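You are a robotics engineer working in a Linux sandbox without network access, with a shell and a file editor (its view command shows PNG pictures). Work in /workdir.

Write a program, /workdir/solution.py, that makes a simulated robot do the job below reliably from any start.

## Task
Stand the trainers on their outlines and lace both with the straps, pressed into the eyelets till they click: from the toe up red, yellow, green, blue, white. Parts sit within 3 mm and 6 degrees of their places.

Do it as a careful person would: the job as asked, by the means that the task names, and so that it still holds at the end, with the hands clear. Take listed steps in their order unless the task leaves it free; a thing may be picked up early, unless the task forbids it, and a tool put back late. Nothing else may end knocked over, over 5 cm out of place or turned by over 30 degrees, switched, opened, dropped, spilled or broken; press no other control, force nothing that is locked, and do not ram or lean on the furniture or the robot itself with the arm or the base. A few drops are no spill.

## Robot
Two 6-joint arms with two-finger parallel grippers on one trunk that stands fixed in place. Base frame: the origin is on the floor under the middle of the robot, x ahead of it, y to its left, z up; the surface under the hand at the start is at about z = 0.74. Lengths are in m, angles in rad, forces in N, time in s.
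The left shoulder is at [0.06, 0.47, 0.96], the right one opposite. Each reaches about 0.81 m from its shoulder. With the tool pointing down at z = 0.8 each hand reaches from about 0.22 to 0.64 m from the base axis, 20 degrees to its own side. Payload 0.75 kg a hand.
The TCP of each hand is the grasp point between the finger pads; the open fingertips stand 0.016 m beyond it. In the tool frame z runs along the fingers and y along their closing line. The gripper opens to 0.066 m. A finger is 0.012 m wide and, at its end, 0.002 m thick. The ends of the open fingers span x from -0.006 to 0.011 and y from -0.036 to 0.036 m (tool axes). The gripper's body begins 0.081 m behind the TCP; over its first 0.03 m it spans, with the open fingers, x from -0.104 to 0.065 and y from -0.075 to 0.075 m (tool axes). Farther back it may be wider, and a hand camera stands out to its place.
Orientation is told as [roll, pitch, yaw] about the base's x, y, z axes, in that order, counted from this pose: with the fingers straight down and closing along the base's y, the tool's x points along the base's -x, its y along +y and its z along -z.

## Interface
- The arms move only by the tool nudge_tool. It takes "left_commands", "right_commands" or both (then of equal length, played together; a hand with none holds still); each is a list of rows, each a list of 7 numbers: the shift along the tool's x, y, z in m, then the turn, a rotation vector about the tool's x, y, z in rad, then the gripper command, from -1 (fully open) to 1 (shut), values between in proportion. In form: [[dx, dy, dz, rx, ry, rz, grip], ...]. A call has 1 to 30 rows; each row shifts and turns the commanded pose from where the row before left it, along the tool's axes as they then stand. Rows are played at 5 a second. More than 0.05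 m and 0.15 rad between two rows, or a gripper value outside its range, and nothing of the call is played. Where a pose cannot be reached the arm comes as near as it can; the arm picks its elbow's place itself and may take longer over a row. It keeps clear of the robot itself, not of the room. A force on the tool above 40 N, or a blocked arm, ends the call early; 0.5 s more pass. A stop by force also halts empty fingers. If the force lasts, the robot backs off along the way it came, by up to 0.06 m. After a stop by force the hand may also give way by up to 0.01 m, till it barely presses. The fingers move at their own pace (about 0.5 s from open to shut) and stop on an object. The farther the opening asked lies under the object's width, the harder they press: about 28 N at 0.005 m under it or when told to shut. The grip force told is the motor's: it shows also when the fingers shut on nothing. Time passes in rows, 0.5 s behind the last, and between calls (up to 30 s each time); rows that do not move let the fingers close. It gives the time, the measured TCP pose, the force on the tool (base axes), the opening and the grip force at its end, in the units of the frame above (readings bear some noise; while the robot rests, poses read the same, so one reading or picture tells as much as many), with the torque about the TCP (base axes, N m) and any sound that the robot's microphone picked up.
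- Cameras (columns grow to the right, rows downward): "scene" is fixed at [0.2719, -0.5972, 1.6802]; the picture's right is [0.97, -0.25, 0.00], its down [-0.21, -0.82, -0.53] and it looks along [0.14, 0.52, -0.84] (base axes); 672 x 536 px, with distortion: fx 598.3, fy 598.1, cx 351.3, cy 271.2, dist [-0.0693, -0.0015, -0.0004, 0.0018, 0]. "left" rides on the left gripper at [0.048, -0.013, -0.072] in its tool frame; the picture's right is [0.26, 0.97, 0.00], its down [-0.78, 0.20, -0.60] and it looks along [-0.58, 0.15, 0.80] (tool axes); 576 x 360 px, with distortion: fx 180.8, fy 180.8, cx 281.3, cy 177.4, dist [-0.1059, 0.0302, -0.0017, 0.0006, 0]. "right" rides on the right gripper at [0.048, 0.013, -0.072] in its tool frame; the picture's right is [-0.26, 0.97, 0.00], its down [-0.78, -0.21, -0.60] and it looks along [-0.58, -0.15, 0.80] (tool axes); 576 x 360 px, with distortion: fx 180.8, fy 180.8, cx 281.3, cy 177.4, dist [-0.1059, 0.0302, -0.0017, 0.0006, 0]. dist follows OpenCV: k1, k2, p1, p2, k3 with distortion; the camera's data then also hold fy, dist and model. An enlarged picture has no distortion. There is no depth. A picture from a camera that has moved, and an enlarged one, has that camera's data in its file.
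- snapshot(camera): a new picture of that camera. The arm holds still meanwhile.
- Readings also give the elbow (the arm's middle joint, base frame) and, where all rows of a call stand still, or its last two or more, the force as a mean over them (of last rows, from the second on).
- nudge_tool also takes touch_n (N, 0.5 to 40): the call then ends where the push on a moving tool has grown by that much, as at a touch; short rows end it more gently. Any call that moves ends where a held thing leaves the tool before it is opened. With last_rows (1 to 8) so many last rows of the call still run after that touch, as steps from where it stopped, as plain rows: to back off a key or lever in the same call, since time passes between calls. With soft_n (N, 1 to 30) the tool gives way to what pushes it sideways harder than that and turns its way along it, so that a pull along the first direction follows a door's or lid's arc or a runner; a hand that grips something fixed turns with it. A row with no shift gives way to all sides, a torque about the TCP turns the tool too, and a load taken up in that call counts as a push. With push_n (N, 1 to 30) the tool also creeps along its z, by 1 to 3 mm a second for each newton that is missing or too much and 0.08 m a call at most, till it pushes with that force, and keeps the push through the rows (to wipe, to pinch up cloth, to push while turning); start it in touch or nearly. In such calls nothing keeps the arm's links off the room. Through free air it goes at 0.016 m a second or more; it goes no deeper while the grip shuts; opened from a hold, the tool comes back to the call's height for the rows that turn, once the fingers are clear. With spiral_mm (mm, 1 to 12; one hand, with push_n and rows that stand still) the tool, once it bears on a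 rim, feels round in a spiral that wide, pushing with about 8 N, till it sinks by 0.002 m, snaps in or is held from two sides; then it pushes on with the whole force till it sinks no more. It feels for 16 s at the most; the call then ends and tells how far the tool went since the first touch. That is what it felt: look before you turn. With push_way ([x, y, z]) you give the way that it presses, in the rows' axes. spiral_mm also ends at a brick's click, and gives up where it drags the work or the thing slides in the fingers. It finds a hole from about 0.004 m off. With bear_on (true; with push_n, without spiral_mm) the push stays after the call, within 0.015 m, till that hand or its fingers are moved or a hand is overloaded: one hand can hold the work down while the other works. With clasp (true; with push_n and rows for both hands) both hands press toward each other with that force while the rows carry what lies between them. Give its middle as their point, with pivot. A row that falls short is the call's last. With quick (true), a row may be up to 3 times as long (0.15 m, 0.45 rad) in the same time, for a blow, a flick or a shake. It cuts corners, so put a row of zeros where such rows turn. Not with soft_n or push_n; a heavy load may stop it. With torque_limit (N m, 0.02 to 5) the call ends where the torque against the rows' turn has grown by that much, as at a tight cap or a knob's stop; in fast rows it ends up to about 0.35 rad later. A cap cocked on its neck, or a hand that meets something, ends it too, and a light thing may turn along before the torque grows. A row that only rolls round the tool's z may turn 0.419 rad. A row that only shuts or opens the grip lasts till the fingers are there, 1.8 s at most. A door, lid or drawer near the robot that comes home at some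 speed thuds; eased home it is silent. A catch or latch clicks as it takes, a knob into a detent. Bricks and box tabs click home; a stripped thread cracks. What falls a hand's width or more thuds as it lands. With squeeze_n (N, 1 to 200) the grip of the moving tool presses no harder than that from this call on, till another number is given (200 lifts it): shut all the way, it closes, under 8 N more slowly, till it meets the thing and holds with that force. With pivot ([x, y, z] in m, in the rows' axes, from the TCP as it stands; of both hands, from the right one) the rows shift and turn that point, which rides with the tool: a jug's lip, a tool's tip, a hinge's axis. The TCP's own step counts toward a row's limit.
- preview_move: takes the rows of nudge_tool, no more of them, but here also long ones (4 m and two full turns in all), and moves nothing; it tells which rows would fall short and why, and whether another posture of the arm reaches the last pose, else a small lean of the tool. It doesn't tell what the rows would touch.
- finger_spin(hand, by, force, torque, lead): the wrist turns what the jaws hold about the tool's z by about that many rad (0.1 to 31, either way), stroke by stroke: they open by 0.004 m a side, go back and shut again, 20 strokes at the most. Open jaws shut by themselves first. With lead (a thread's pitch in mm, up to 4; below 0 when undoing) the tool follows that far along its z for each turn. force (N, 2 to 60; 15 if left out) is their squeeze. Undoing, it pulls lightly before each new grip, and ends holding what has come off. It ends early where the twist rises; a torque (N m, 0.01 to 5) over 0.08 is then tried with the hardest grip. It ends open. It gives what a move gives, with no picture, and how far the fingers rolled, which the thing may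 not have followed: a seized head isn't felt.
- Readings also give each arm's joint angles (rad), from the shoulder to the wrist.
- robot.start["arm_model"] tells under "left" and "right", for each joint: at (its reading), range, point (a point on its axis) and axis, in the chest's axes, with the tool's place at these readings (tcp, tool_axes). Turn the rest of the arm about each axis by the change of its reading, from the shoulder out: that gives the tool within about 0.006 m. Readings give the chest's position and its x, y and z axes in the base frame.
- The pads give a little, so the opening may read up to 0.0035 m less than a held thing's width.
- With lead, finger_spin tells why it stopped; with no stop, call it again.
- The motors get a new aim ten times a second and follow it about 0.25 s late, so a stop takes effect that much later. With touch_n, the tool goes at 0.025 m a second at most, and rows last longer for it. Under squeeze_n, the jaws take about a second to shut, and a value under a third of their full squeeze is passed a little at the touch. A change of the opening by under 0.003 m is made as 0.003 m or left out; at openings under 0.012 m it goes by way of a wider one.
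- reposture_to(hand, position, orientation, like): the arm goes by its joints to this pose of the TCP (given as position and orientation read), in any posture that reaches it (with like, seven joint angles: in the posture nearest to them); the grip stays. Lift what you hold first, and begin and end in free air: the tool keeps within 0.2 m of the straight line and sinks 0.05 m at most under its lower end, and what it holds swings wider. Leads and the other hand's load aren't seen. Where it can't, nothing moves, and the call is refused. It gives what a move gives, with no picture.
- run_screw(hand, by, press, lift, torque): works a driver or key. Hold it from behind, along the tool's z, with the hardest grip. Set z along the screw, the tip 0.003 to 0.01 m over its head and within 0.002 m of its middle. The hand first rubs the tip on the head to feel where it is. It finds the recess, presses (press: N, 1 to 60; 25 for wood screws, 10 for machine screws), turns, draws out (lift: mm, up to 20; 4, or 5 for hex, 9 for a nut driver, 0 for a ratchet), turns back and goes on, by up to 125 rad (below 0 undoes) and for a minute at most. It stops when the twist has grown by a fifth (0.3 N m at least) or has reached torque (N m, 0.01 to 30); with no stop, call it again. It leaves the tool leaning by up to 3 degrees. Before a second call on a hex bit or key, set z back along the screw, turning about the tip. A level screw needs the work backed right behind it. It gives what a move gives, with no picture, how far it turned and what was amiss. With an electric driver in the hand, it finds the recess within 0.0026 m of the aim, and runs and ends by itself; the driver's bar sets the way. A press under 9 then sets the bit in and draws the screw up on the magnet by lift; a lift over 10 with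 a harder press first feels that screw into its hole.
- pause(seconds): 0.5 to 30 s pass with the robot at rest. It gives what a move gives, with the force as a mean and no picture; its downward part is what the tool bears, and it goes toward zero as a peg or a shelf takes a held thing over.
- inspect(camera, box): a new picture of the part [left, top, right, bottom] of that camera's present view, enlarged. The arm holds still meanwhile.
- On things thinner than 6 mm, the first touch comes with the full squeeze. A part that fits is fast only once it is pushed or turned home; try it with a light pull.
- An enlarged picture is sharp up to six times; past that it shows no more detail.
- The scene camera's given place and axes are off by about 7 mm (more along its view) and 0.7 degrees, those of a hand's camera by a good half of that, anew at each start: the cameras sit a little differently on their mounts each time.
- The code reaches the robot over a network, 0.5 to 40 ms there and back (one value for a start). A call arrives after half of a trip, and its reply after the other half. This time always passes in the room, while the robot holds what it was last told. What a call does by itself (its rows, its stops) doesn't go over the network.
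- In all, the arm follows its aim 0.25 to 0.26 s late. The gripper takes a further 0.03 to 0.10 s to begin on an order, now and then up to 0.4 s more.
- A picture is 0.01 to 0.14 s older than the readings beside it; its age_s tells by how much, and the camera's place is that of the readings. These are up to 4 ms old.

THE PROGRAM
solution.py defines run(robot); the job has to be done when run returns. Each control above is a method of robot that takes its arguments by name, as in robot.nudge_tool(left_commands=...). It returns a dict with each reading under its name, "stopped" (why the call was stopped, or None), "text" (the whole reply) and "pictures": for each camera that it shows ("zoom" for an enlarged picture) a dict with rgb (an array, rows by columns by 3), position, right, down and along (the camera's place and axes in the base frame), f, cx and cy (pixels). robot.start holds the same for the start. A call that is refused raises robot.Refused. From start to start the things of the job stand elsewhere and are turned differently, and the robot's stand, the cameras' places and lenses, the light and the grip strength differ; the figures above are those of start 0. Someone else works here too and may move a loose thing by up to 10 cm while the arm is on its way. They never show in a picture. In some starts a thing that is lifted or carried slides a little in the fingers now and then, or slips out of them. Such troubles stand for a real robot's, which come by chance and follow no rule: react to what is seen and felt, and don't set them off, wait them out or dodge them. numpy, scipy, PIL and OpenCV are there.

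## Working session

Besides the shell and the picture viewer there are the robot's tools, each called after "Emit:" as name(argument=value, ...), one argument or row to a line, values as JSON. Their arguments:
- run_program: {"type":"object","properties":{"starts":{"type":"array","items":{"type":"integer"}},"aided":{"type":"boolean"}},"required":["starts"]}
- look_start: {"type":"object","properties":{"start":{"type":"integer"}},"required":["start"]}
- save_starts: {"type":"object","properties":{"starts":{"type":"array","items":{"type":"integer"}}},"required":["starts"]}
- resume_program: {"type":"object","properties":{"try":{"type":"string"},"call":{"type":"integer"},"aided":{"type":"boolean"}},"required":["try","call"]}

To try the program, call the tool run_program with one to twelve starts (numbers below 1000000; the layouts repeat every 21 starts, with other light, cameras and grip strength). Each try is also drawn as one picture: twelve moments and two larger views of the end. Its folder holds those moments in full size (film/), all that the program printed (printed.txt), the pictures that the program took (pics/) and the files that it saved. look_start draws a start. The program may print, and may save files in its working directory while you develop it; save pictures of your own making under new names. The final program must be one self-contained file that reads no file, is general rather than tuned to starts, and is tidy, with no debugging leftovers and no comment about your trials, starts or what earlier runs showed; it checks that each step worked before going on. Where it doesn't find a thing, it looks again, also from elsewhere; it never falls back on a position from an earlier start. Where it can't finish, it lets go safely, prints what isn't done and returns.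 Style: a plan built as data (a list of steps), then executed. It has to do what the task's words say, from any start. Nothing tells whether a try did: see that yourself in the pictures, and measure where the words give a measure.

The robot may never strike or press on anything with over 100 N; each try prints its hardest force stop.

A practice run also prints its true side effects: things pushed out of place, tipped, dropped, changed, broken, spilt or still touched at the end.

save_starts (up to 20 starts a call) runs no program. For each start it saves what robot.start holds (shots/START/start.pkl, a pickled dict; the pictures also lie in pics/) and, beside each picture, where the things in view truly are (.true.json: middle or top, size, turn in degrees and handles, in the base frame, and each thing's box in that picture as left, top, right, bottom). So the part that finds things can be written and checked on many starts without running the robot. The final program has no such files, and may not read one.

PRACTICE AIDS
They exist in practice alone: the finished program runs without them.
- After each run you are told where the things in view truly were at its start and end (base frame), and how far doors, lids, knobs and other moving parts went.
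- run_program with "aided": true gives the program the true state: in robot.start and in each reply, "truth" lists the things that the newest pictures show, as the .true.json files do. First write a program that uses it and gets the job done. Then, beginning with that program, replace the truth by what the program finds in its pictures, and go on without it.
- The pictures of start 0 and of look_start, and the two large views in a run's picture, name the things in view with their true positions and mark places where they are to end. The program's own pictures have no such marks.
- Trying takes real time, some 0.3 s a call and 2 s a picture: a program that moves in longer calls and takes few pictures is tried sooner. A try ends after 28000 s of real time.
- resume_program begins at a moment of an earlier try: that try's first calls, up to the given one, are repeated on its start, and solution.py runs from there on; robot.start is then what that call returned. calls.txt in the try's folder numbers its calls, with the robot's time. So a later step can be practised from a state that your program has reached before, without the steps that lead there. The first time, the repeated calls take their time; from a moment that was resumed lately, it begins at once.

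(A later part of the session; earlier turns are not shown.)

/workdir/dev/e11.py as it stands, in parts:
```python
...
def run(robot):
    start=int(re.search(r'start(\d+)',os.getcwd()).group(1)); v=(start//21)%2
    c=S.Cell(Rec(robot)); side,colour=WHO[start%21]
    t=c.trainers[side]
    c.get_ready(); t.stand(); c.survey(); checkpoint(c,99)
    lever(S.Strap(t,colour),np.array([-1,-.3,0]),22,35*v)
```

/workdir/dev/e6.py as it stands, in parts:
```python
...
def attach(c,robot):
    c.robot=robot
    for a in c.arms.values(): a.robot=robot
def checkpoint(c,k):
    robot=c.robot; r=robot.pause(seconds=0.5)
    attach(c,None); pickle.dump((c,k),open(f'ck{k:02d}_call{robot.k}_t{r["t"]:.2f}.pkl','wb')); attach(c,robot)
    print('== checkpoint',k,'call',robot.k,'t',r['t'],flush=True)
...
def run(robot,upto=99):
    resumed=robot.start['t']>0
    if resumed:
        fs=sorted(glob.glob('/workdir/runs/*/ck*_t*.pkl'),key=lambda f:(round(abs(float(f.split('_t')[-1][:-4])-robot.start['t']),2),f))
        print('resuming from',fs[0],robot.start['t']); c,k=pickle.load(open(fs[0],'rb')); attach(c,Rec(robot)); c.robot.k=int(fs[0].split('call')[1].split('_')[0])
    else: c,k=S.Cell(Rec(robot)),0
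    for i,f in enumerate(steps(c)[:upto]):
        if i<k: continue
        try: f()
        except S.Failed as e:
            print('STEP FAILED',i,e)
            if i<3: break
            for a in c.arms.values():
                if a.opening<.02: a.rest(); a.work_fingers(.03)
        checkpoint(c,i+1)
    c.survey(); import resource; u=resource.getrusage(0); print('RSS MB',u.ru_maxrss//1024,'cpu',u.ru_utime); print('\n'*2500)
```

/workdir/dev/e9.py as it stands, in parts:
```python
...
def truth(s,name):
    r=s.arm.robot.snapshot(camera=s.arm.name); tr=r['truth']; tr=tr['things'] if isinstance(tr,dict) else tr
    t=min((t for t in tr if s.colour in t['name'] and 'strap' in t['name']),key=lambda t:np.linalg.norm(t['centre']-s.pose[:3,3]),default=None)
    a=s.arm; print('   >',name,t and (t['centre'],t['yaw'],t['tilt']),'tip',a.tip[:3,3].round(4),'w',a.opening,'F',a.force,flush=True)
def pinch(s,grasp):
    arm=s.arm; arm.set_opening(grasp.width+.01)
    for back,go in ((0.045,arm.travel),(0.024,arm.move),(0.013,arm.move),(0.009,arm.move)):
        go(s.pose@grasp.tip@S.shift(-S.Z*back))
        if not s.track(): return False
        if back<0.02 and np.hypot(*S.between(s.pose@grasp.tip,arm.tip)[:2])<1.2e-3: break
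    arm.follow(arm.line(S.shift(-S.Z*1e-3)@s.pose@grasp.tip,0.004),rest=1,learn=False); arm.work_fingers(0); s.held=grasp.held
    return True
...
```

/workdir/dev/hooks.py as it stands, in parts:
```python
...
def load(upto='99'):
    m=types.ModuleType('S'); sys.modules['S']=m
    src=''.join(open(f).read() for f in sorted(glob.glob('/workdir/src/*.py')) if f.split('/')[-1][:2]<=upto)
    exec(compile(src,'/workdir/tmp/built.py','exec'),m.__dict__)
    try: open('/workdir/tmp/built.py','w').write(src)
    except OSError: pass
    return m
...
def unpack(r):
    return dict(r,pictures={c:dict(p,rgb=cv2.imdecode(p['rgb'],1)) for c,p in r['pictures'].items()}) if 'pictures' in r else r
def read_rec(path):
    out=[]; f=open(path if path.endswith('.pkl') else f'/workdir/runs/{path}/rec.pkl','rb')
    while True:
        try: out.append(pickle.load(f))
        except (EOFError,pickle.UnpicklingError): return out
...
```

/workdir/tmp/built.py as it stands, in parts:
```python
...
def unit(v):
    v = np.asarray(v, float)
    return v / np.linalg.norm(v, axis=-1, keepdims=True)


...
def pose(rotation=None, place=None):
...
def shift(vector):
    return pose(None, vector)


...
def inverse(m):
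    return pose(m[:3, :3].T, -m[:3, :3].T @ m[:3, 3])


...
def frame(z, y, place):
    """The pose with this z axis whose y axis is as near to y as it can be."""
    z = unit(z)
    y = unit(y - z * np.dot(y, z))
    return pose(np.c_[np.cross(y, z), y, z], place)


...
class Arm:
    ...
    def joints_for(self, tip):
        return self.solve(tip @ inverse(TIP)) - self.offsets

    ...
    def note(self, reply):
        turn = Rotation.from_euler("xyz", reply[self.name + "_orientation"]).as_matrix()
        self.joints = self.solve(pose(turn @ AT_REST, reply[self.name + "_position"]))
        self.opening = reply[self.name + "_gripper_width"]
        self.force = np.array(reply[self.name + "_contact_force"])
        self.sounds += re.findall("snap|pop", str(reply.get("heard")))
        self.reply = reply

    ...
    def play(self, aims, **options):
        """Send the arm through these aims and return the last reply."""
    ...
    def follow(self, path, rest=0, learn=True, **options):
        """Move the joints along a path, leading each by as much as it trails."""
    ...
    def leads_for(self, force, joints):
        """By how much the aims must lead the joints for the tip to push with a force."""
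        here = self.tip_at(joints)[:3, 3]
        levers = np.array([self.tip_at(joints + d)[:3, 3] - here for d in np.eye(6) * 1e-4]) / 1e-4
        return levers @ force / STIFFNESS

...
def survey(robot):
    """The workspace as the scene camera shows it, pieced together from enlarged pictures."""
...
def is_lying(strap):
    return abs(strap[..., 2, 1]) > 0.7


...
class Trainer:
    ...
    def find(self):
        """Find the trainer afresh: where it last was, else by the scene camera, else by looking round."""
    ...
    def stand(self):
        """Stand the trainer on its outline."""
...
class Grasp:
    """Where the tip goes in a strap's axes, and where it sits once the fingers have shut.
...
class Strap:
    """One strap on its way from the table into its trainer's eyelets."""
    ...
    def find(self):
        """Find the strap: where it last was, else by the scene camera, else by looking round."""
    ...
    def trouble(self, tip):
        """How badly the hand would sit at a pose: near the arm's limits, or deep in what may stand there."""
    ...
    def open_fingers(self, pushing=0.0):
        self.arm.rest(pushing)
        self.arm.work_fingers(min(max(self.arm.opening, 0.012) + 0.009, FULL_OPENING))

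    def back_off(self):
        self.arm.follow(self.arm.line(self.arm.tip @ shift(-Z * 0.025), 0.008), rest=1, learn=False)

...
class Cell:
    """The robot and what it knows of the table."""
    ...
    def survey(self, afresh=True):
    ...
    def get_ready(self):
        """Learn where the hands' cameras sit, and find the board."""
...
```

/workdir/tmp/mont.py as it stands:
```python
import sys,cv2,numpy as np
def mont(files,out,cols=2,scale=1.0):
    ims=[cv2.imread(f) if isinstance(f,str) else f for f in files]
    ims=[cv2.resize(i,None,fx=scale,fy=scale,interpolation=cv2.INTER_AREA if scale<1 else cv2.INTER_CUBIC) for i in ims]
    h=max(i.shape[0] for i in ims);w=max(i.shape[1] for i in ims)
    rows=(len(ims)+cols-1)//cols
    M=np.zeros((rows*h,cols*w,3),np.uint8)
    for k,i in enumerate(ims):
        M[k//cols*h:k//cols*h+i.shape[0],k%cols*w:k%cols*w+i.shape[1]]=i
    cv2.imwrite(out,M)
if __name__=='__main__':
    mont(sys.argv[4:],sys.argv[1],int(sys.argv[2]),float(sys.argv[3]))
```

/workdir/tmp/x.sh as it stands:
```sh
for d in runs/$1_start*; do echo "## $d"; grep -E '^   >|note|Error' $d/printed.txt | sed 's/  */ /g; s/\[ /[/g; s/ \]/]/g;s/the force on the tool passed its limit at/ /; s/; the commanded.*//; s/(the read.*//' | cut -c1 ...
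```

Emit:
run_program(
  starts=[14,35,18,39],
  aided=true,
)

```text
start 14: the program ran to its end; ended at 117 s after 125 calls; force stops 1, the hardest at 40 N; side effects: none; picture: runs/032_start14/film.png
truly, at the start (base frame, m): washed left trainer middle [0.558, -0.249, 0.801], turned 88.0 degrees; washed right trainer middle [0.586, 0.191, 0.801], turned 91.0 degrees; red lace strap middle [0.525, -0.363, 0.757], turned -90.0 degrees; yellow lace strap middle [0.605, -0.363, 0.757], turned -90.0 degrees; green lace strap middle [0.487, -0.361, 0.758], turned 119.0 degrees; blue lace strap middle [0.69, -0.392, 0.744], turned 66.0 degrees; white lace strap middle [0.334, -0.233, 0.744], turned 56.0 degrees; yellow lace strap middle [0.267, 0.18, 0.744], turned 51.0 degrees; green lace strap middle [0.634, 0.395, 0.744], turned 1.0 degrees; blue lace strap middle [0.332, 0.034, 0.744], turned -90.0 degrees; white lace strap middle [0.525, 0.303, 0.757], turned -90.0 degrees; tongue of the washed right trainer middle [0.588, 0.192, 0.828], turned to -0.0 degrees (shut 0.0, open 50.0); tongue of the washed left trainer middle [0.56, -0.251, 0.828], turned to -0.0 degrees (shut 0.0, open 50.0); blue foam bottle middle [0.53, 0.415, 0.793], turned -90.0 degrees
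truly, at the end (base frame, m): washed left trainer middle [0.561, -0.095, 0.813], turned 90.0 degrees; washed right trainer middle [0.586, 0.191, 0.801], turned 91.0 degrees; red lace strap middle [0.525, -0.363, 0.757], turned -90.0 degrees; yellow lace strap middle [0.605, -0.363, 0.757], turned -90.0 degrees; green lace strap middle [0.481, -0.363, 0.767], turned 104.0 degrees; blue lace strap middle [0.69, -0.392, 0.744], turned 66.0 degrees; white lace strap middle [0.334, -0.233, 0.744], turned 56.0 degrees; yellow lace strap middle [0.267, 0.18, 0.744], turned 51.0 degrees; green lace strap middle [0.634, 0.395, 0.744], turned 1.0 degrees; blue lace strap middle [0.332, 0.034, 0.744], turned -90.0 degrees; white lace strap middle [0.525, 0.303, 0.757], turned -90.0 degrees; pleated air filter middle [0.435, -0.53, 0.75], turned -90.0 degrees; cartridge cap middle [0.6, -0.457, 0.753], turned -90.0 degrees; filter grille middle [0.518, -0.53, 0.747], turned -90.0 degrees; shoe nozzle middle [0.613, -0.534, 0.774], turned -110.0 degrees; scent cartridge middle [0.685, -0.46, 0.765], turned -90.0 degrees
truly, parts that move: tongue of the washed right trainer turns from 0 (shut) to 50 (open) degrees: -0 at the start, -0 to -0 on the way, -0 at the end; tongue of the washed left trainer turns from 0 (shut) to 50 (open) degrees: -0 at the start, -0 to -0 on the way, -0 at the end

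start 35: the program ran to its end; ended at 114 s after 115 calls; force stops 0; side effects: none; picture: runs/032_start35/film.png
truly, at the start (base frame, m): washed left trainer middle [0.558, -0.249, 0.801], turned 88.0 degrees; washed right trainer middle [0.586, 0.191, 0.801], turned 91.0 degrees; red lace strap middle [0.525, -0.363, 0.757], turned -90.0 degrees; yellow lace strap middle [0.605, -0.363, 0.757], turned -90.0 degrees; green lace strap middle [0.487, -0.361, 0.758], turned 119.0 degrees; blue lace strap middle [0.69, -0.392, 0.744], turned 66.0 degrees; white lace strap middle [0.334, -0.233, 0.744], turned 56.0 degrees; yellow lace strap middle [0.267, 0.18, 0.744], turned 51.0 degrees; green lace strap middle [0.634, 0.395, 0.744], turned 1.0 degrees; blue lace strap middle [0.332, 0.034, 0.744], turned -90.0 degrees; white lace strap middle [0.525, 0.303, 0.757], turned -90.0 degrees; tongue of the washed right trainer middle [0.588, 0.192, 0.828], turned to -0.0 degrees (shut 0.0, open 50.0); tongue of the washed left trainer middle [0.56, -0.251, 0.828], turned to -0.0 degrees (shut 0.0, open 50.0); blue foam bottle middle [0.53, 0.415, 0.793], turned -90.0 degrees
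truly, at the end (base frame, m): washed left trainer middle [0.561, -0.095, 0.813], turned 90.0 degrees; washed right trainer middle [0.586, 0.191, 0.801], turned 91.0 degrees; red lace strap middle [0.525, -0.364, 0.757], turned -89.0 degrees; yellow lace strap middle [0.605, -0.363, 0.757], turned -90.0 degrees; green lace strap middle [0.448, -0.338, 0.758], turned -137.0 degrees; blue lace strap middle [0.69, -0.392, 0.744], turned 66.0 degrees; white lace strap middle [0.334, -0.233, 0.744], turned 56.0 degrees; yellow lace strap middle [0.267, 0.18, 0.744], turned 51.0 degrees; green lace strap middle [0.634, 0.395, 0.744], turned 1.0 degrees; blue lace strap middle [0.332, 0.034, 0.744], turned -90.0 degrees; white lace strap middle [0.525, 0.303, 0.757], turned -90.0 degrees; pleated air filter middle [0.435, -0.53, 0.75], turned -90.0 degrees; cartridge cap middle [0.6, -0.457, 0.753], turned -90.0 degrees; filter grille middle [0.518, -0.53, 0.747], turned -90.0 degrees; shoe nozzle middle [0.613, -0.534, 0.774], turned -110.0 degrees; scent cartridge middle [0.685, -0.46, 0.765], turned -90.0 degrees
truly, parts that move: tongue of the washed right trainer turns from 0 (shut) to 50 (open) degrees: -0 at the start, -0 to -0 on the way, -0 at the end; tongue of the washed left trainer turns from 0 (shut) to 50 (open) degrees: -0 at the start, -0 to -0 on the way, -0 at the end

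start 18: the program ran to its end; ended at 194 s after 145 calls; force stops 0; side effects: none; picture: runs/032_start18/film.png
truly, at the start (base frame, m): washed left trainer middle [0.568, -0.237, 0.801], turned 92.0 degrees; washed right trainer middle [0.594, 0.177, 0.801], turned 96.0 degrees; red lace strap middle [0.279, -0.251, 0.744], turned -65.0 degrees; yellow lace strap middle [0.696, -0.338, 0.744], turned 18.0 degrees; green lace strap middle [0.377, -0.248, 0.744], turned -79.0 degrees; blue lace strap middle [0.445, -0.361, 0.758], turned -108.0 degrees; white lace strap middle [0.295, -0.332, 0.744], turned 142.0 degrees; red lace strap middle [0.731, 0.298, 0.744], turned -63.0 degrees; yellow lace strap middle [0.47, 0.304, 0.758], turned 76.0 degrees; green lace strap middle [0.615, 0.422, 0.744], turned -57.0 degrees; blue lace strap middle [0.301, 0.287, 0.744], turned -145.0 degrees; white lace strap middle [0.274, 0.208, 0.744], turned -27.0 degrees; tongue of the washed left trainer middle [0.57, -0.239, 0.828], turned to -0.0 degrees (shut 0.0, open 50.0); tongue of the washed right trainer middle [0.596, 0.178, 0.828], turned to -0.0 degrees (shut 0.0, open 50.0); blue foam bottle middle [0.53, 0.415, 0.793], turned -90.0 degrees; pleated air filter middle [0.435, -0.53, 0.75], turned -90.0 degrees
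truly, at the end (base frame, m): washed left trainer middle [0.561, -0.097, 0.813], turned 90.0 degrees; washed right trainer middle [0.594, 0.177, 0.801], turned 96.0 degrees; red lace strap middle [0.279, -0.251, 0.744], turned -65.0 degrees; yellow lace strap middle [0.696, -0.338, 0.744], turned 18.0 degrees; green lace strap middle [0.377, -0.248, 0.744], turned -79.0 degrees; blue lace strap middle [0.446, -0.361, 0.759], turned -107.0 degrees; white lace strap middle [0.295, -0.332, 0.744], turned 142.0 degrees; red lace strap middle [0.731, 0.298, 0.744], turned -63.0 degrees; yellow lace strap middle [0.47, 0.304, 0.758], turned 76.0 degrees; green lace strap middle [0.615, 0.422, 0.744], turned -57.0 degrees; blue lace strap middle [0.301, 0.287, 0.744], turned -145.0 degrees; white lace strap middle [0.274, 0.208, 0.744], turned -27.0 degrees; pleated air filter middle [0.435, -0.53, 0.75], turned -90.0 degrees; cartridge cap middle [0.6, -0.457, 0.753], turned -90.0 degrees; filter grille middle [0.518, -0.53, 0.747], turned -90.0 degrees; shoe nozzle middle [0.613, -0.534, 0.774], turned -110.0 degrees
truly, parts that move: tongue of the washed left trainer turns from 0 (shut) to 50 (open) degrees: -0 at the start, -0 to -0 on the way, -0 at the end; tongue of the washed right trainer turns from 0 (shut) to 50 (open) degrees: -0 at the start, -0 to -0 on the way, -0 at the end

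start 39: the program ran to its end; ended at 107 s after 99 calls; force stops 0; side effects: none; picture: runs/032_start39/film.png
truly, at the start (base frame, m): washed left trainer middle [0.568, -0.238, 0.801], turned 92.0 degrees; washed right trainer middle [0.594, 0.177, 0.801], turned 96.0 degrees; red lace strap middle [0.279, -0.251, 0.744], turned -65.0 degrees; yellow lace strap middle [0.696, -0.338, 0.744], turned 18.0 degrees; green lace strap middle [0.377, -0.248, 0.744], turned -79.0 degrees; blue lace strap middle [0.445, -0.361, 0.758], turned -108.0 degrees; white lace strap middle [0.295, -0.332, 0.744], turned 142.0 degrees; red lace strap middle [0.731, 0.298, 0.744], turned -63.0 degrees; yellow lace strap middle [0.47, 0.304, 0.758], turned 76.0 degrees; green lace strap middle [0.616, 0.422, 0.744], turned -57.0 degrees; blue lace strap middle [0.301, 0.287, 0.744], turned -145.0 degrees; white lace strap middle [0.274, 0.208, 0.744], turned -27.0 degrees; tongue of the washed left trainer middle [0.57, -0.24, 0.828], turned to -0.0 degrees (shut 0.0, open 50.0); tongue of the washed right trainer middle [0.596, 0.178, 0.828], turned to -0.0 degrees (shut 0.0, open 50.0); blue foam bottle middle [0.53, 0.415, 0.793], turned -90.0 degrees; pleated air filter middle [0.435, -0.53, 0.75], turned -90.0 degrees
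truly, at the end (base frame, m): washed left trainer middle [0.56, -0.097, 0.813], turned 90.0 degrees; washed right trainer middle [0.594, 0.177, 0.801], turned 96.0 degrees; red lace strap middle [0.279, -0.251, 0.744], turned -65.0 degrees; yellow lace strap middle [0.696, -0.338, 0.744], turned 18.0 degrees; green lace strap middle [0.377, -0.248, 0.744], turned -79.0 degrees; blue lace strap middle [0.444, -0.361, 0.758], turned -107.0 degrees; white lace strap middle [0.295, -0.332, 0.744], turned 142.0 degrees; red lace strap middle [0.731, 0.298, 0.744], turned -63.0 degrees; yellow lace strap middle [0.47, 0.304, 0.758], turned 76.0 degrees; green lace strap middle [0.616, 0.422, 0.744], turned -57.0 degrees; blue lace strap middle [0.301, 0.287, 0.744], turned -145.0 degrees; white lace strap middle [0.274, 0.208, 0.744], turned -27.0 degrees; pleated air filter middle [0.435, -0.53, 0.75], turned -90.0 degrees; filter grille middle [0.518, -0.53, 0.747], turned -90.0 degrees; cartridge cap middle [0.6, -0.457, 0.753], turned -90.0 degrees; shoe nozzle middle [0.613, -0.534, 0.774], turned -110.0 degrees
truly, parts that move: tongue of the washed left trainer turns from 0 (shut) to 50 (open) degrees: -0 at the start, -0 to -0 on the way, -0 at the end; tongue of the washed right trainer turns from 0 (shut) to 50 (open) degrees: -0 at the start, -0 to -0 on the way, -0 at the end
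```

```bash
cd /workdir && bash tmp/x.sh 032 | grep -v "note" | cut -c1-130
```

```text
## runs/032_start14
 > fork [(np.float64(0.0), 0), (np.float64(0.0), 0), (np.float64(0.03), -15)]
 > pinched ([0.487, -0.361, 0.758], 119.0, 0) tip [0.4972 -0.3659 0.7609] w 0.0084 F [-9.5 -1.5 5.6]
 > k1 f0 False ([0.488, -0.361, 0.762], 117.0, 17) tip [0.5076 -0.3792 0.7595] w 0.0065 F [-1.9 -6.1 5.5]
 > k2 f0 True ([0.485, -0.362, 0.762], 109.0, 16) tip [0.5015 -0.3778 0.7597] w 0.0175 F [-8.9 -0.4 5.6]
 > k3 f0 True ([0.484, -0.363, 0.762], 107.0, 16) tip [0.5002 -0.3772 0.7597] w 0.0192 F [-3.8 -0.8 4.2]
 > k4 f0 True ([0.484, -0.363, 0.762], 106.0, 18) tip [0.4989 -0.3771 0.7598] w 0.0202 F [-5.8 -0.2 4.2]
 > k5 f0 True ([0.484, -0.363, 0.763], 105.0, 17) tip [0.498 -0.374 0.7602] w 0.0238 F [-2.3 -0.5 3.6]
 > k6 f0 True ([0.483, -0.363, 0.763], 103.0, 18) tip [0.4964 -0.372 0.7602] w 0.025 F [-3.6 0.4 2.3]
 > k7 f0 True ([0.481, -0.364, 0.763], 100.0, 23) tip [0.4946 -0.3699 0.7605] w 0.0259 F [-3.8 -1.7 0.6]
 > k8 f0 True ([0.478, -0.364, 0.762], 94.0, 25) tip [0.491 -0.3681 0.7594] w 0.0259 F [-6.6 -7.4 8.6]
 > k9 f0 True ([0.478, -0.364, 0.762], 94.0, 27) tip [0.4907 -0.3668 0.7601] w 0.0259 F [-3.1 -3.4 3.4]
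 > k10 f0 True ([0.479, -0.364, 0.763], 98.0, 40) tip [0.4924 -0.3632 0.7657] w 0.0192 F [-4. 1. 7.]
 > k11 f0 True ([0.48, -0.363, 0.767], 106.0, 58) tip [0.4774 -0.3463 0.7612] w 0.0 F [-3.5 0. -0.9]
 > end ([0.481, -0.363, 0.767], 104.0, 37) tip [0.4703 -0.355 0.7871] w 0.0211 F [11.1 3. -10.5]
## runs/032_start18
 > fork [(np.float64(0.0), 0), (np.float64(0.0), 0), (np.float64(0.03), -15)]
 > pinched ([0.445, -0.361, 0.758], -108.0, 1) tip [0.4496 -0.3562 0.7605] w 0.0079 F [-3. -2.3 5.]
 > k1 f0 False ([0.445, -0.361, 0.758], -107.0, 3) tip [0.4503 -0.356 0.7624] w 0.0104 F [-3.4 0.5 -0.8]
 > k2 f0 False ([0.445, -0.361, 0.758], -107.0, 4) tip [0.4502 -0.356 0.7626] w 0.0104 F [-4.2 -0.1 -1.]
 > k3 f0 False ([0.445, -0.361, 0.758], -107.0, 4) tip [0.4504 -0.3557 0.7628] w 0.0104 F [-4. -1.4 -0.8]
 > k4 f0 False ([0.445, -0.361, 0.758], -107.0, 4) tip [0.4503 -0.3556 0.7632] w 0.0104 F [-2.4 1.4 1.5]
 > k5 f0 False ([0.445, -0.361, 0.758], -107.0, 5) tip [0.4504 -0.3555 0.7633] w 0.0104 F [-3.7 0.5 0.5]
 > k6 f0 False ([0.445, -0.361, 0.758], -107.0, 5) tip [0.4502 -0.3557 0.7635] w 0.0104 F [-6.1 -1.9 0.6]
 > k7 f0 False ([0.445, -0.361, 0.758], -107.0, 5) tip [0.4503 -0.3557 0.7636] w 0.0104 F [-6. -2.2 -0.6]
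 > k8 f0 False ([0.445, -0.361, 0.758], -107.0, 5) tip [0.4504 -0.3557 0.7637] w 0.0101 F [-5.9 -1.8 1.3]
 > k9 f0 False ([0.446, -0.361, 0.758], -107.0, 6) tip [0.4504 -0.3557 0.7639] w 0.0101 F [-6.5 -2.3 0.4]
 > k10 f0 False ([0.446, -0.361, 0.758], -107.0, 6) tip [0.4505 -0.3557 0.764] w 0.0101 F [-3.9 0. 0.6]
 > k11 f0 False ([0.446, -0.361, 0.758], -107.0, 6) tip [0.4509 -0.356 0.7644] w 0.0101 F [-4. -0.6 1.2]
 > k12 f0 False ([0.446, -0.361, 0.758], -107.0, 6) tip [0.4508 -0.3559 0.7646] w 0.0101 F [-4.6 0.2 -2.3]
 > k13 f0 False ([0.446, -0.361, 0.758], -107.0, 6) tip [0.4509 -0.3558 0.7648] w 0.0101 F [-4. 0.3 -2.3]
 > k14 f0 False ([0.446, -0.361, 0.758], -107.0, 7) tip [0.4508 -0.3556 0.7649] w 0.0101 F [-5. 0.8 -2.1]
 > k15 f0 False ([0.446, -0.361, 0.759], -107.0, 7) tip [0.4508 -0.3556 0.7651] w 0.0101 F [-5. -2.6 0.8]
 > end ([0.446, -0.361, 0.759], -107.0, 7) tip [0.4419 -0.349 0.7912] w 0.0209 F [11.6 4.6 -10.6]
## runs/032_start35
 > fork [(np.float64(0.0), 0), (np.float64(0.0), 0), (np.float64(0.03), -15)]
 > pinched ([0.487, -0.361, 0.758], 119.0, 0) tip [0.4952 -0.3648 0.7616] w 0.008 F [1.7 0.9 6.6]
 > k1 f1 False ([0.488, -0.361, 0.762], 117.0, 18) tip [0.5031 -0.3737 0.7592] w 0.0083 F [9.3 -4.7 -4.9]
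 > k2 f5 True ([0.486, -0.362, 0.762], 112.0, 14) tip [0.5011 -0.3758 0.7602] w 0.0147 F [-4.6 -1.3 4.7]
 > k3 f8 True ([0.486, -0.362, 0.762], 111.0, 12) tip [0.5014 -0.3772 0.7606] w 0.0173 F [-4.2 -2. 3.]
 > k4 f9 True ([0.485, -0.362, 0.762], 108.0, 11) tip [0.5003 -0.3783 0.7605] w 0.0186 F [-6.6 -2.2 4.9]
 > k5 f11 True ([0.485, -0.363, 0.763], 107.0, 12) tip [0.4995 -0.3786 0.7606] w 0.0186 F [-2. -2.1 4.3]
 > k6 f12 True ([0.484, -0.363, 0.763], 106.0, 15) tip [0.4976 -0.3775 0.7608] w 0.0182 F [-4.9 -0.9 3.7]
 > k7 f12 True ([0.483, -0.363, 0.763], 102.0, 9) tip [0.4965 -0.377 0.7611] w 0.0221 F [-6.3 -2.8 4.9]
 > k8 f13 True ([0.484, -0.363, 0.763], 96.0, 18) tip [0.4963 -0.3789 0.7609] w 0.0186 F [-0.8 -2.1 -0.4]
 > k9 f13 True ([0.49, -0.363, 0.759], 96.0, 56) tip [0.5005 -0.381 0.7615] w 0.017 F [6.2 -1.9 -5.3]
 > k10 f13 True ([0.448, -0.338, 0.758], -136.0, 90) tip [0.4755 -0.3426 0.7584] w 0.0 F [-0.1 -0.8 0.]
 > end ([0.448, -0.338, 0.758], -137.0, 90) tip [0.4618 -0.3482 0.7822] w 0.0211 F [9.4 1.4 -12.7]
## runs/032_start39
 > fork [(np.float64(0.0), 0), (np.float64(0.0), 0), (np.float64(0.03), -15)]
 > pinched ([0.445, -0.361, 0.758], -108.0, 0) tip [0.4483 -0.3572 0.76] w 0.0078 F [2.5 -0.1 5.4]
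 > k1 f6 False ([0.444, -0.361, 0.758], -107.0, 3) tip [0.4487 -0.3572 0.7626] w 0.0104 F [10.6 0.8 -1.4]
 > k2 f12 False ([0.444, -0.361, 0.758], -107.0, 4) tip [0.4478 -0.357 0.7656] w 0.0095 F [12.7 -4.1 3.]
 > k3 f18 False ([0.444, -0.361, 0.758], -107.0, 4) tip [0.4327 -0.3503 0.7624] w 0.0 F [1.9 1.3 4.]
 > end ([0.444, -0.361, 0.758], -107.0, 4) tip [0.4221 -0.3473 0.7861] w 0.021 F [11.8 5.1 -11.1]
```

```bash
cd /workdir && grep -E "note" runs/032_start14/printed.txt | cut -c1-200 | head -5; ls runs/032_start14 runs/032_start14/film runs/032_start14/pics | head -80 | tr '\n' ' '
```

```text
87s note right  stopped in row 5 (right hand): the force on the tool passed its limit at 40 N (the reading F [ 2.7 -0.7 -0.5]
97s note right  stopped in row 9 (right hand): the arm was blocked (hand on something outside); the comman F [-8.9 -0.4  5.6]
99s note right  stopped in row 5 (right hand): the arm was blocked (hand on something outside); the comman F [-3.8 -0.8  4.2]
100s note right  stopped in row 4 (right hand): the arm was blocked (hand on something outside); the comman F [-5.8 -0.2  4.2]
102s note right  stopped in row 5 (right hand): the arm was blocked; the commanded pose is now the measured F [-2.3 -0.5  3.6]
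runs/032_start14: calls.txt ck99_call70_t67.20.pkl film film.png moves.pkl o001_scene.jpg o002_016s_outline.jpg o003_019s_outline.jpg o004_022s_outline.jpg o005_025s_outline.jpg o006_028s_eye100_280.jpg o007_028s_eye51_143.jpg o008_028s_eye60_169.jpg o009_028s_eye100_280.jpg o010_032s_eye97_269.jpg o011_033s_eye96_250.jpg o012_037s_eye87_222.jpg o013_038s_eye88_225.jpg o014_040s_eye86_221.jpg o015_043s_eye85_217.jpg o016_044s_eye86_220.jpg o017_046s_eye86_220.jpg o018_047s_eye86_219.jpg o019_048s_eye86_220.jpg o020_051s_eye86_221.jpg o021_057s_eye100_280.jpg o022_057s_eye47_131.jpg o023_057s_eye56_157.jpg o024_057s_eye99_278.jpg o025_scene.jpg o026_074s_green_seek96.jpg o027_079s_green_track97.jpg o028_080s_green_track94.jpg o029_081s_green_track84.jpg o030_082s_green_track83.jpg pics printed.txt rec.pkl scene001.pkl scene025.pkl solution.py  runs/032_start14/film: 00_0s.png 01_16s.png 02_22s.png 03_33s.png 04_44s.png 05_51s.png 06_62s.png 07_69s.png 08_84s.png 09_100s.png 10_107s.png 11_117s.png  runs/032_start14/pics: 000_left.json 000_left.png 000_right.json 000_right.png 000_scene.json 000_scene.png 002_zoom.json 002_zoom.png 003_zoom.json 003_zoom.png 006_zoom.json 006_zoom.png 007_zoom.json 007_zoom.png 008_zoom.json 008_zoom.png 009_zoom.json 009_zoom.png 010_zoom.json 010_zoom.png 011_zoom.json 011_zoom.png 
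```

```bash
cd /workdir && python3 - <<'E'
import sys; sys.path.insert(0,'dev')
from hooks import *
r=read_rec('032_start14'); ims=[]
for i,(n,kw,x) in enumerate(r):
    if n=='snapshot':
        p=unpack(x)['pictures']['right']['rgb'][...,::-1]
        ims.append((i,cv2.resize(p[110:230,230:400],None,fx=2.5,fy=2.5,interpolation=cv2.INTER_CUBIC)))
print([i for i,_ in ims])
sel=[ims[k][1] for k in (0,3,5,9,15,21)]
cv2.imwrite('tmp/a.png',np.vstack([np.hstack(sel[:3]),np.hstack(sel[3:])]))
E
```

```text
[84, 85, 86, 88, 91, 92, 94, 95, 97, 98, 100, 101, 103, 104, 106, 107, 109, 110, 112, 113, 115, 116, 118, 119, 121, 125]
```

View /workdir/tmp/a.png

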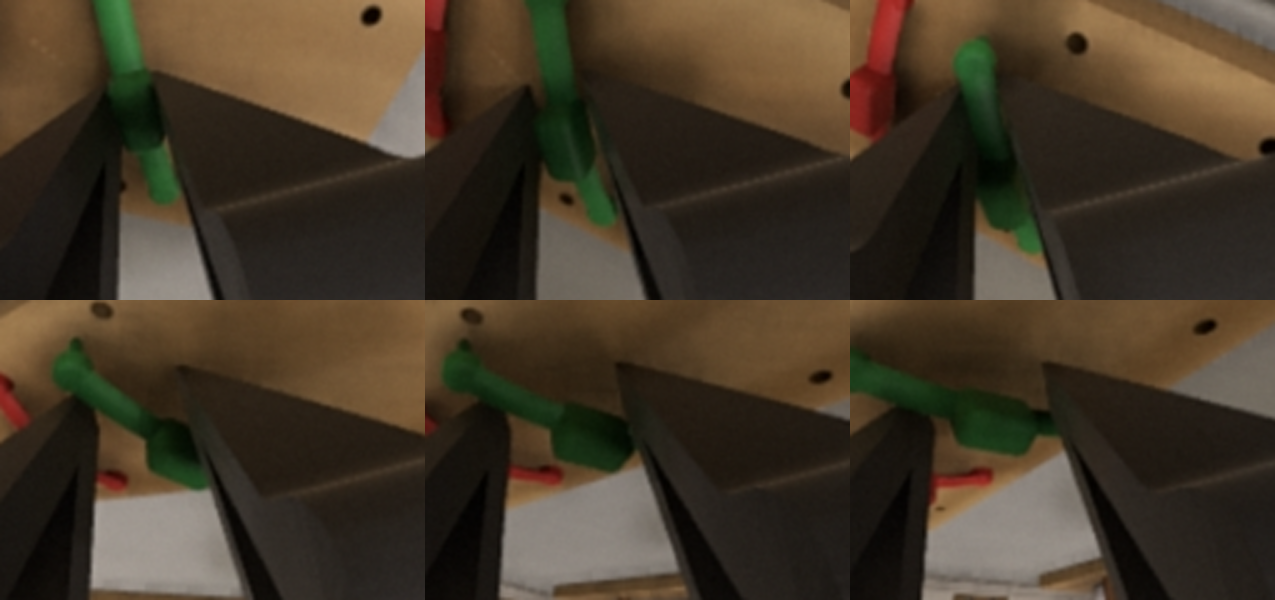

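```bash
cd /workdir && cat > dev/e12.py <<'E'
"""stuck straps: deep fork + firm pushes"""
from e11 import *
D=S.DEG
def setup(robot):
    start=int(re.search(r'start(\d+)',os.getcwd()).group(1)) if 'start' in os.getcwd() else None
    if robot.start['t']>0:
        fs=sorted(glob.glob('/workdir/runs/*/ck99*_t*.pkl'),key=lambda f:(round(abs(float(f.split('_t')[-1][:-4])-robot.start['t']),2),f))
        print('resuming from',fs[0]); c,k=pickle.load(open(fs[0],'rb')); attach(c,Rec(robot)); start=int(re.search(r'start(\d+)',fs[0]).group(1))
        side,colour=WHO[start%21]
    else:
        c=S.Cell(Rec(robot)); side,colour=WHO[start%21]
        c.get_ready(); c.trainers[side].stand(); c.survey(); checkpoint(c,99)
    return S.Strap(c.trainers[side],colour),start
def rolled(s,a): return s.pose@S.shift(S.BLOCK)@S.pose(S.rot(-S.X*a))@S.shift(-S.BLOCK)
def cycle(s,toward,ahead,forces,quick):
    arm=s.arm
    for _ in range(3):
        s.find()
        if S.is_lying(s.pose): return True
        if s.pose[:3,1]@toward<0: s.pose=s.pose@S.HALF_TURN
        gs=[S.Grasp(S.frame(-S.Z,f*S.Y,S.Z*.0022),.0089) for f in (1,-1)]
        g=min(gs,key=lambda g:sum(s.trouble(rolled(s,a*D)@g.tip) for a in (0,15)))
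        if pinch(s,g): break
    else: return True
    truth(s,f'pinched up{s.pose[:3,2].round(2)}')
    held=S.inverse(s.pose)@arm.tip
    arm.follow([arm.joints_for(rolled(s,a*D)@held) for a in np.linspace(0,ahead,6)[1:]],rest=1,learn=False); truth(s,'rolled')
    way=S.unit(s.pose[:3,1]-.12*s.pose[:3,2]); home=arm.aim; p0=arm.tip[:3,3]
    for f in forces:
        lead=arm.leads_for(way*f,arm.joints)
        if quick: S.ROW_SHIFT,S.ROW_TURN=.144,.43
        r=arm.play([home+lead]*3+[home],**({'quick':True} if quick else {}))
        S.ROW_SHIFT,S.ROW_TURN=.048,.145
        truth(s,f'push{f} q{quick} '+str(re.findall(r'at (\d+) N|(blocked)',r['stopped'] or '')))
        if np.linalg.norm(arm.tip[:3,3]-p0)>.006 or arm.opening<.005: break
    s.open_fingers(); s.back_off()
@guarded
def run(robot):
    s,start=setup(robot); toward=np.array([1,.3,0])*(1 if (start//21)%2 else -1)
    for a in ((10,(35,50,50),0),(10,(45,55),1),(10,(55,65),1),(10,(65,65),1),(10,(65,65),1)):
        if cycle(s,toward,*a): break
    truth(s,'end')
E
cat > solution.py <<'E'
import sys; sys.path.insert(0,'/workdir/dev'); import e12
def run(robot): e12.run(robot)
E
python3 -c "import sys; sys.path.insert(0,'dev'); import e12"; ls runs/032_start{18,39}/ck*
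```

```text
runs/032_start18/ck99_call64_t59.30.pkl
runs/032_start39/ck99_call68_t64.90.pkl
```

Emit:
run_program(
  starts=[18,39],
  aided=true,
)

```text
start 18: the program ran to its end; ended at 161 s after 184 calls; force stops 11, the hardest at 62 N; side effects: none; picture: runs/033_start18/film.png
truly, at the start (base frame, m): washed left trainer middle [0.568, -0.237, 0.801], turned 92.0 degrees; washed right trainer middle [0.594, 0.177, 0.801], turned 96.0 degrees; red lace strap middle [0.279, -0.251, 0.744], turned -65.0 degrees; yellow lace strap middle [0.696, -0.338, 0.744], turned 18.0 degrees; green lace strap middle [0.377, -0.248, 0.744], turned -79.0 degrees; blue lace strap middle [0.445, -0.361, 0.758], turned -108.0 degrees; white lace strap middle [0.295, -0.332, 0.744], turned 142.0 degrees; red lace strap middle [0.731, 0.298, 0.744], turned -63.0 degrees; yellow lace strap middle [0.47, 0.304, 0.758], turned 76.0 degrees; green lace strap middle [0.615, 0.422, 0.744], turned -57.0 degrees; blue lace strap middle [0.301, 0.287, 0.744], turned -145.0 degrees; white lace strap middle [0.274, 0.208, 0.744], turned -27.0 degrees; tongue of the washed left trainer middle [0.57, -0.239, 0.828], turned to -0.0 degrees (shut 0.0, open 50.0); tongue of the washed right trainer middle [0.596, 0.178, 0.828], turned to -0.0 degrees (shut 0.0, open 50.0); blue foam bottle middle [0.53, 0.415, 0.793], turned -90.0 degrees; pleated air filter middle [0.435, -0.53, 0.75], turned -90.0 degrees
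truly, at the end (base frame, m): washed left trainer middle [0.56, -0.096, 0.813], turned 90.0 degrees; washed right trainer middle [0.594, 0.177, 0.801], turned 96.0 degrees; red lace strap middle [0.279, -0.251, 0.744], turned -65.0 degrees; yellow lace strap middle [0.696, -0.338, 0.744], turned 18.0 degrees; green lace strap middle [0.377, -0.248, 0.744], turned -79.0 degrees; blue lace strap middle [0.443, -0.361, 0.759], turned -107.0 degrees; white lace strap middle [0.295, -0.332, 0.744], turned 142.0 degrees; red lace strap middle [0.731, 0.298, 0.744], turned -63.0 degrees; yellow lace strap middle [0.47, 0.304, 0.758], turned 76.0 degrees; green lace strap middle [0.615, 0.422, 0.744], turned -57.0 degrees; blue lace strap middle [0.301, 0.287, 0.744], turned -145.0 degrees; white lace strap middle [0.274, 0.208, 0.744], turned -27.0 degrees; pleated air filter middle [0.435, -0.53, 0.75], turned -90.0 degrees; cartridge cap middle [0.6, -0.457, 0.753], turned -90.0 degrees; filter grille middle [0.518, -0.53, 0.747], turned -90.0 degrees; shoe nozzle middle [0.613, -0.534, 0.774], turned -110.0 degrees
truly, parts that move: tongue of the washed left trainer turns from 0 (shut) to 50 (open) degrees: -0 at the start, -0 to -0 on the way, -0 at the end; tongue of the washed right trainer turns from 0 (shut) to 50 (open) degrees: -0 at the start, -0 to -0 on the way, -0 at the end

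start 39: the program ran to its end; ended at 179 s after 180 calls; force stops 11, the hardest at 54 N; side effects: none; picture: runs/033_start39/film.png
truly, at the start (base frame, m): washed left trainer middle [0.568, -0.238, 0.801], turned 92.0 degrees; washed right trainer middle [0.594, 0.177, 0.801], turned 96.0 degrees; red lace strap middle [0.279, -0.251, 0.744], turned -65.0 degrees; yellow lace strap middle [0.696, -0.338, 0.744], turned 18.0 degrees; green lace strap middle [0.377, -0.248, 0.744], turned -79.0 degrees; blue lace strap middle [0.445, -0.361, 0.758], turned -108.0 degrees; white lace strap middle [0.295, -0.332, 0.744], turned 142.0 degrees; red lace strap middle [0.731, 0.298, 0.744], turned -63.0 degrees; yellow lace strap middle [0.47, 0.304, 0.758], turned 76.0 degrees; green lace strap middle [0.616, 0.422, 0.744], turned -57.0 degrees; blue lace strap middle [0.301, 0.287, 0.744], turned -145.0 degrees; white lace strap middle [0.274, 0.208, 0.744], turned -27.0 degrees; tongue of the washed left trainer middle [0.57, -0.24, 0.828], turned to -0.0 degrees (shut 0.0, open 50.0); tongue of the washed right trainer middle [0.596, 0.178, 0.828], turned to -0.0 degrees (shut 0.0, open 50.0); blue foam bottle middle [0.53, 0.415, 0.793], turned -90.0 degrees; pleated air filter middle [0.435, -0.53, 0.75], turned -90.0 degrees
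truly, at the end (base frame, m): washed left trainer middle [0.561, -0.097, 0.813], turned 90.0 degrees; washed right trainer middle [0.594, 0.177, 0.801], turned 96.0 degrees; red lace strap middle [0.279, -0.251, 0.744], turned -65.0 degrees; yellow lace strap middle [0.696, -0.338, 0.744], turned 18.0 degrees; green lace strap middle [0.377, -0.248, 0.744], turned -79.0 degrees; blue lace strap middle [0.446, -0.361, 0.758], turned -107.0 degrees; white lace strap middle [0.295, -0.332, 0.744], turned 142.0 degrees; red lace strap middle [0.731, 0.298, 0.744], turned -63.0 degrees; yellow lace strap middle [0.47, 0.304, 0.758], turned 76.0 degrees; green lace strap middle [0.616, 0.422, 0.744], turned -57.0 degrees; blue lace strap middle [0.301, 0.287, 0.744], turned -145.0 degrees; white lace strap middle [0.274, 0.208, 0.744], turned -27.0 degrees; pleated air filter middle [0.435, -0.53, 0.75], turned -90.0 degrees; cartridge cap middle [0.6, -0.457, 0.753], turned -90.0 degrees; filter grille middle [0.518, -0.53, 0.747], turned -90.0 degrees; shoe nozzle middle [0.613, -0.534, 0.774], turned -110.0 degrees
truly, parts that move: tongue of the washed left trainer turns from 0 (shut) to 50 (open) degrees: -0 at the start, -0 to -0 on the way, -0 at the end; tongue of the washed right trainer turns from 0 (shut) to 50 (open) degrees: -0 at the start, -0 to -0 on the way, -0 at the end
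```

```bash
cd /workdir && bash tmp/x.sh 033 | grep -v "note" | cut -c1-140
```

```text
## runs/033_start18
 > pinched up[-0.03 0.04 1.] ([0.445, -0.361, 0.758], -108.0, 0) tip [0.4503 -0.3547 0.7567] w 0.0079 F [2.1 1.6 7.5]
 > rolled ([0.445, -0.361, 0.758], -107.0, 3) tip [0.4509 -0.3548 0.7565] w 0.0086 F [14.5 5.2 -10.1]
 > push35 q0 [('48', '')] ([0.445, -0.361, 0.758], -107.0, 3) tip [0.4501 -0.3547 0.7569] w 0.0086 F [13. 1.3 -5.5]
 > push50 q0 [('58', '')] ([0.444, -0.361, 0.758], -107.0, 4) tip [0.45 -0.3549 0.7573] w 0.0086 F [4.5 -0.1 -0.1]
 > push50 q0 [('54', '')] ([0.444, -0.361, 0.758], -107.0, 4) tip [0.4499 -0.3553 0.7576] w 0.0086 F [2.3 -0.8 0.2]
 > pinched up[-0.1 0.04 0.99] ([0.444, -0.361, 0.758], -107.0, 4) tip [0.4488 -0.358 0.756] w 0.0079 F [6.5 2.7 10.6]
 > rolled ([0.444, -0.361, 0.758], -107.0, 5) tip [0.4498 -0.3582 0.7566] w 0.009 F [15.7 5.1 -9.4]
 > push45 q1 [('47', '')] ([0.444, -0.361, 0.758], -107.0, 5) tip [0.4494 -0.3581 0.7572] w 0.009 F [4. -0.1 0.7]
 > push55 q1 [('49', '')] ([0.444, -0.361, 0.758], -107.0, 6) tip [0.4491 -0.3581 0.7575] w 0.009 F [2.4 -0.2 -0.1]
 > pinched up[-0.12 0.06 0.99] ([0.444, -0.361, 0.758], -107.0, 6) tip [0.4492 -0.3563 0.758] w 0.0079 F [0.4 -0.2 10.3]
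 > rolled ([0.444, -0.361, 0.758], -107.0, 6) tip [0.45 -0.3565 0.7579] w 0.009 F [14. 5.7 -11.7]
 > push55 q1 [('48', '')] ([0.444, -0.361, 0.758], -107.0, 7) tip [0.4495 -0.3565 0.7587] w 0.009 F [2.4 -0.9 0.3]
 > push65 q1 [('52', '')] ([0.444, -0.361, 0.758], -107.0, 7) tip [0.4492 -0.3565 0.7591] w 0.009 F [3.5 -0.4 0.3]
 > pinched up[-0.14 0.07 0.99] ([0.444, -0.361, 0.759], -107.0, 7) tip [0.4485 -0.3566 0.7586] w 0.0079 F [-16. -6.6 8.1]
 > rolled ([0.444, -0.361, 0.759], -107.0, 8) tip [0.4494 -0.357 0.7582] w 0.009 F [10.7 4.8 -8.3]
 > push65 q1 [('62', '')] ([0.444, -0.361, 0.759], -107.0, 9) tip [0.4487 -0.3569 0.7589] w 0.009 F [7.9 1.1 -2.1]
 > push65 q1 [('48', '')] ([0.443, -0.361, 0.759], -107.0, 9) tip [0.4486 -0.3571 0.7593] w 0.009 F [2. -0.4 -0.3]
 > pinched up[-0.17 0.03 0.98] ([0.443, -0.361, 0.759], -107.0, 9) tip [0.4484 -0.3572 0.7571] w 0.0079 F [-2. -1.6 6.]
 > rolled ([0.443, -0.361, 0.759], -107.0, 9) tip [0.4495 -0.3573 0.7571] w 0.0086 F [13.1 3.9 -8.4]
 > push65 q1 [('48', '')] ([0.443, -0.361, 0.759], -107.0, 10) tip [0.4489 -0.3573 0.7577] w 0.0086 F [3.2 -0.6 0.2]
 > push65 q1 [('54', '')] ([0.443, -0.361, 0.759], -107.0, 10) tip [0.4488 -0.3575 0.7581] w 0.0086 F [2.8 -0.4 -0.9]
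 > end ([0.443, -0.361, 0.759], -107.0, 10) tip [0.4429 -0.3558 0.7844] w 0.0209 F [13.1 5.2 -10.9]
## runs/033_start39
 > pinched up[0.01 -0.09 1.] ([0.445, -0.361, 0.758], -108.0, 0) tip [0.4486 -0.3575 0.7591] w 0.0081 F [0.5 -0.3 8.2]
 > rolled ([0.445, -0.361, 0.758], -107.0, 2) tip [0.4479 -0.3573 0.7588] w 0.0092 F [-13.5 -3.6 2.1]
 > push35 q0 [('46', '')] ([0.445, -0.361, 0.758], -107.0, 3) tip [0.4483 -0.3571 0.7584] w 0.0092 F [0.9 1.5 1.7]
 > push50 q0 [('51', '')] ([0.446, -0.361, 0.758], -107.0, 4) tip [0.449 -0.357 0.7579] w 0.009 F [5.1 -1.5 5.]
 > push50 q0 [('49', '')] ([0.446, -0.361, 0.758], -107.0, 4) tip [0.449 -0.3569 0.7578] w 0.009 F [5.8 -0.2 4.5]
 > pinched up[0.07 -0.06 1.] ([0.446, -0.361, 0.758], -107.0, 3) tip [0.4479 -0.3607 0.7563] w 0.0078 F [-11.5 -4.1 5.3]
 > rolled ([0.446, -0.361, 0.758], -107.0, 4) tip [0.447 -0.3603 0.7564] w 0.009 F [-14.8 -2.4 3.5]
 > push45 q1 [('50', '')] ([0.446, -0.361, 0.758], -107.0, 4) tip [0.4473 -0.3603 0.7562] w 0.009 F [4.4 0.2 4.7]
 > push55 q1 [('49', '')] ([0.446, -0.361, 0.758], -107.0, 4) tip [0.4474 -0.3602 0.7562] w 0.0087 F [6.4 0.8 5.1]
 > pinched up[0.09 -0.04 0.99] ([0.446, -0.361, 0.758], -107.0, 4) tip [0.4484 -0.3606 0.7568] w 0.0081 F [-16.7 -3.1 4.4]
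 > rolled ([0.446, -0.361, 0.758], -107.0, 5) tip [0.447 -0.3603 0.7565] w 0.009 F [-14.5 -1.3 1.4]
 > push55 q1 [('52', '')] ([0.446, -0.361, 0.758], -107.0, 5) tip [0.4475 -0.3603 0.7563] w 0.009 F [6.3 -0.7 5.7]
 > push65 q1 [('50', '')] ([0.446, -0.361, 0.758], -107.0, 5) tip [0.4476 -0.3603 0.7563] w 0.009 F [4.7 0.3 3.9]
 > pinched up[0.1 -0.04 0.99] ([0.446, -0.361, 0.758], -107.0, 5) tip [0.4485 -0.3594 0.756] w 0.0078 F [-12.2 -3.6 5.]
 > rolled ([0.446, -0.361, 0.758], -107.0, 5) tip [0.4474 -0.3593 0.7564] w 0.009 F [-13.9 -2.6 3.]
 > push65 q1 [('49', '')] ([0.446, -0.361, 0.758], -107.0, 6) tip [0.4478 -0.3594 0.7563] w 0.009 F [5.1 0.6 5.1]
 > push65 q1 [('54', '')] ([0.446, -0.361, 0.758], -107.0, 6) tip [0.448 -0.3591 0.7562] w 0.0087 F [5.6 -0.3 5.9]
 > pinched up[0.11 -0.04 0.99] ([0.446, -0.361, 0.758], -107.0, 5) tip [0.4482 -0.3604 0.7562] w 0.0081 F [-10.8 -3.2 4.4]
 > rolled ([0.446, -0.361, 0.758], -107.0, 6) tip [0.4471 -0.3602 0.7563] w 0.009 F [-12.8 -2.1 0.2]
 > push65 q1 [('53', '')] ([0.446, -0.361, 0.758], -107.0, 6) tip [0.4475 -0.3602 0.7562] w 0.009 F [4.8 0.7 2.2]
 > push65 q1 [('53', '')] ([0.446, -0.361, 0.758], -107.0, 6) tip [0.4477 -0.3601 0.7561] w 0.0087 F [5.1 0. 4.6]
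 > end ([0.446, -0.361, 0.758], -107.0, 6) tip [0.4498 -0.3628 0.7797] w 0.0207 F [-2.4 0.1 -9.1]
```

```bash
cd /workdir && cat > dev/e13.py <<'E'
"""stuck straps: deep fork, sustained or repeated pushes"""
from e12 import *
def cycle(s,toward,ahead,mode):
    arm=s.arm
    for _ in range(3):
        s.find()
        if S.is_lying(s.pose): return True
        if s.pose[:3,1]@toward<0: s.pose=s.pose@S.HALF_TURN
        gs=[S.Grasp(S.frame(-S.Z,f*S.Y,S.Z*.0022),.0089) for f in (1,-1)]
        g=min(gs,key=lambda g:sum(s.trouble(rolled(s,a*D)@g.tip) for a in (0,15)))
        if pinch(s,g): break
    else: return True
    truth(s,f'pinched up{s.pose[:3,2].round(2)}')
    held=S.inverse(s.pose)@arm.tip
    arm.follow([arm.joints_for(rolled(s,a*D)@held) for a in np.linspace(0,ahead,9)[1:]],rest=1,learn=False)
    way=S.unit(s.pose[:3,1]-.15*s.pose[:3,2]); home=arm.aim; p0=arm.tip[:3,3]; f=8.; log=[]
    for k in range(10 if mode=='hold' else 7):
        if mode=='hold':
            r=arm.play([home+arm.leads_for(way*f,arm.joints)]*2)
            if r['stopped']: f*=.8
            elif k>1: arm.note(arm.robot.pause(seconds=4))
            n=np.linalg.norm(arm.force); log.append(f'{f:.0f}:{n:.0f}')
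            if not r['stopped']: f=min(f+np.clip((36-n)*.6,-6,8),40)
        else:
            r=arm.play([home+arm.leads_for(way*50,arm.joints)]*3+[home]); log+=re.findall(r'at (\d+) N',r['stopped'] or '')
        if np.linalg.norm(arm.tip[:3,3]-p0)>.006 or arm.opening<.005: break
    truth(s,' '.join(log))
    s.open_fingers(); s.back_off()
@guarded
def run(robot):
    s,start=setup(robot); toward=np.array([-1,-.3,0])
    for k in range(7):
        if cycle(s,toward,16,'hold' if (start//21)%2 else 'push'): break
    truth(s,'end')
E
cat > solution.py <<'E'
import sys; sys.path.insert(0,'/workdir/dev'); import e13
def run(robot): e13.run(robot)
E
python3 -c "import sys; sys.path.insert(0,'dev'); import e13"
```

```text
(no output)
```

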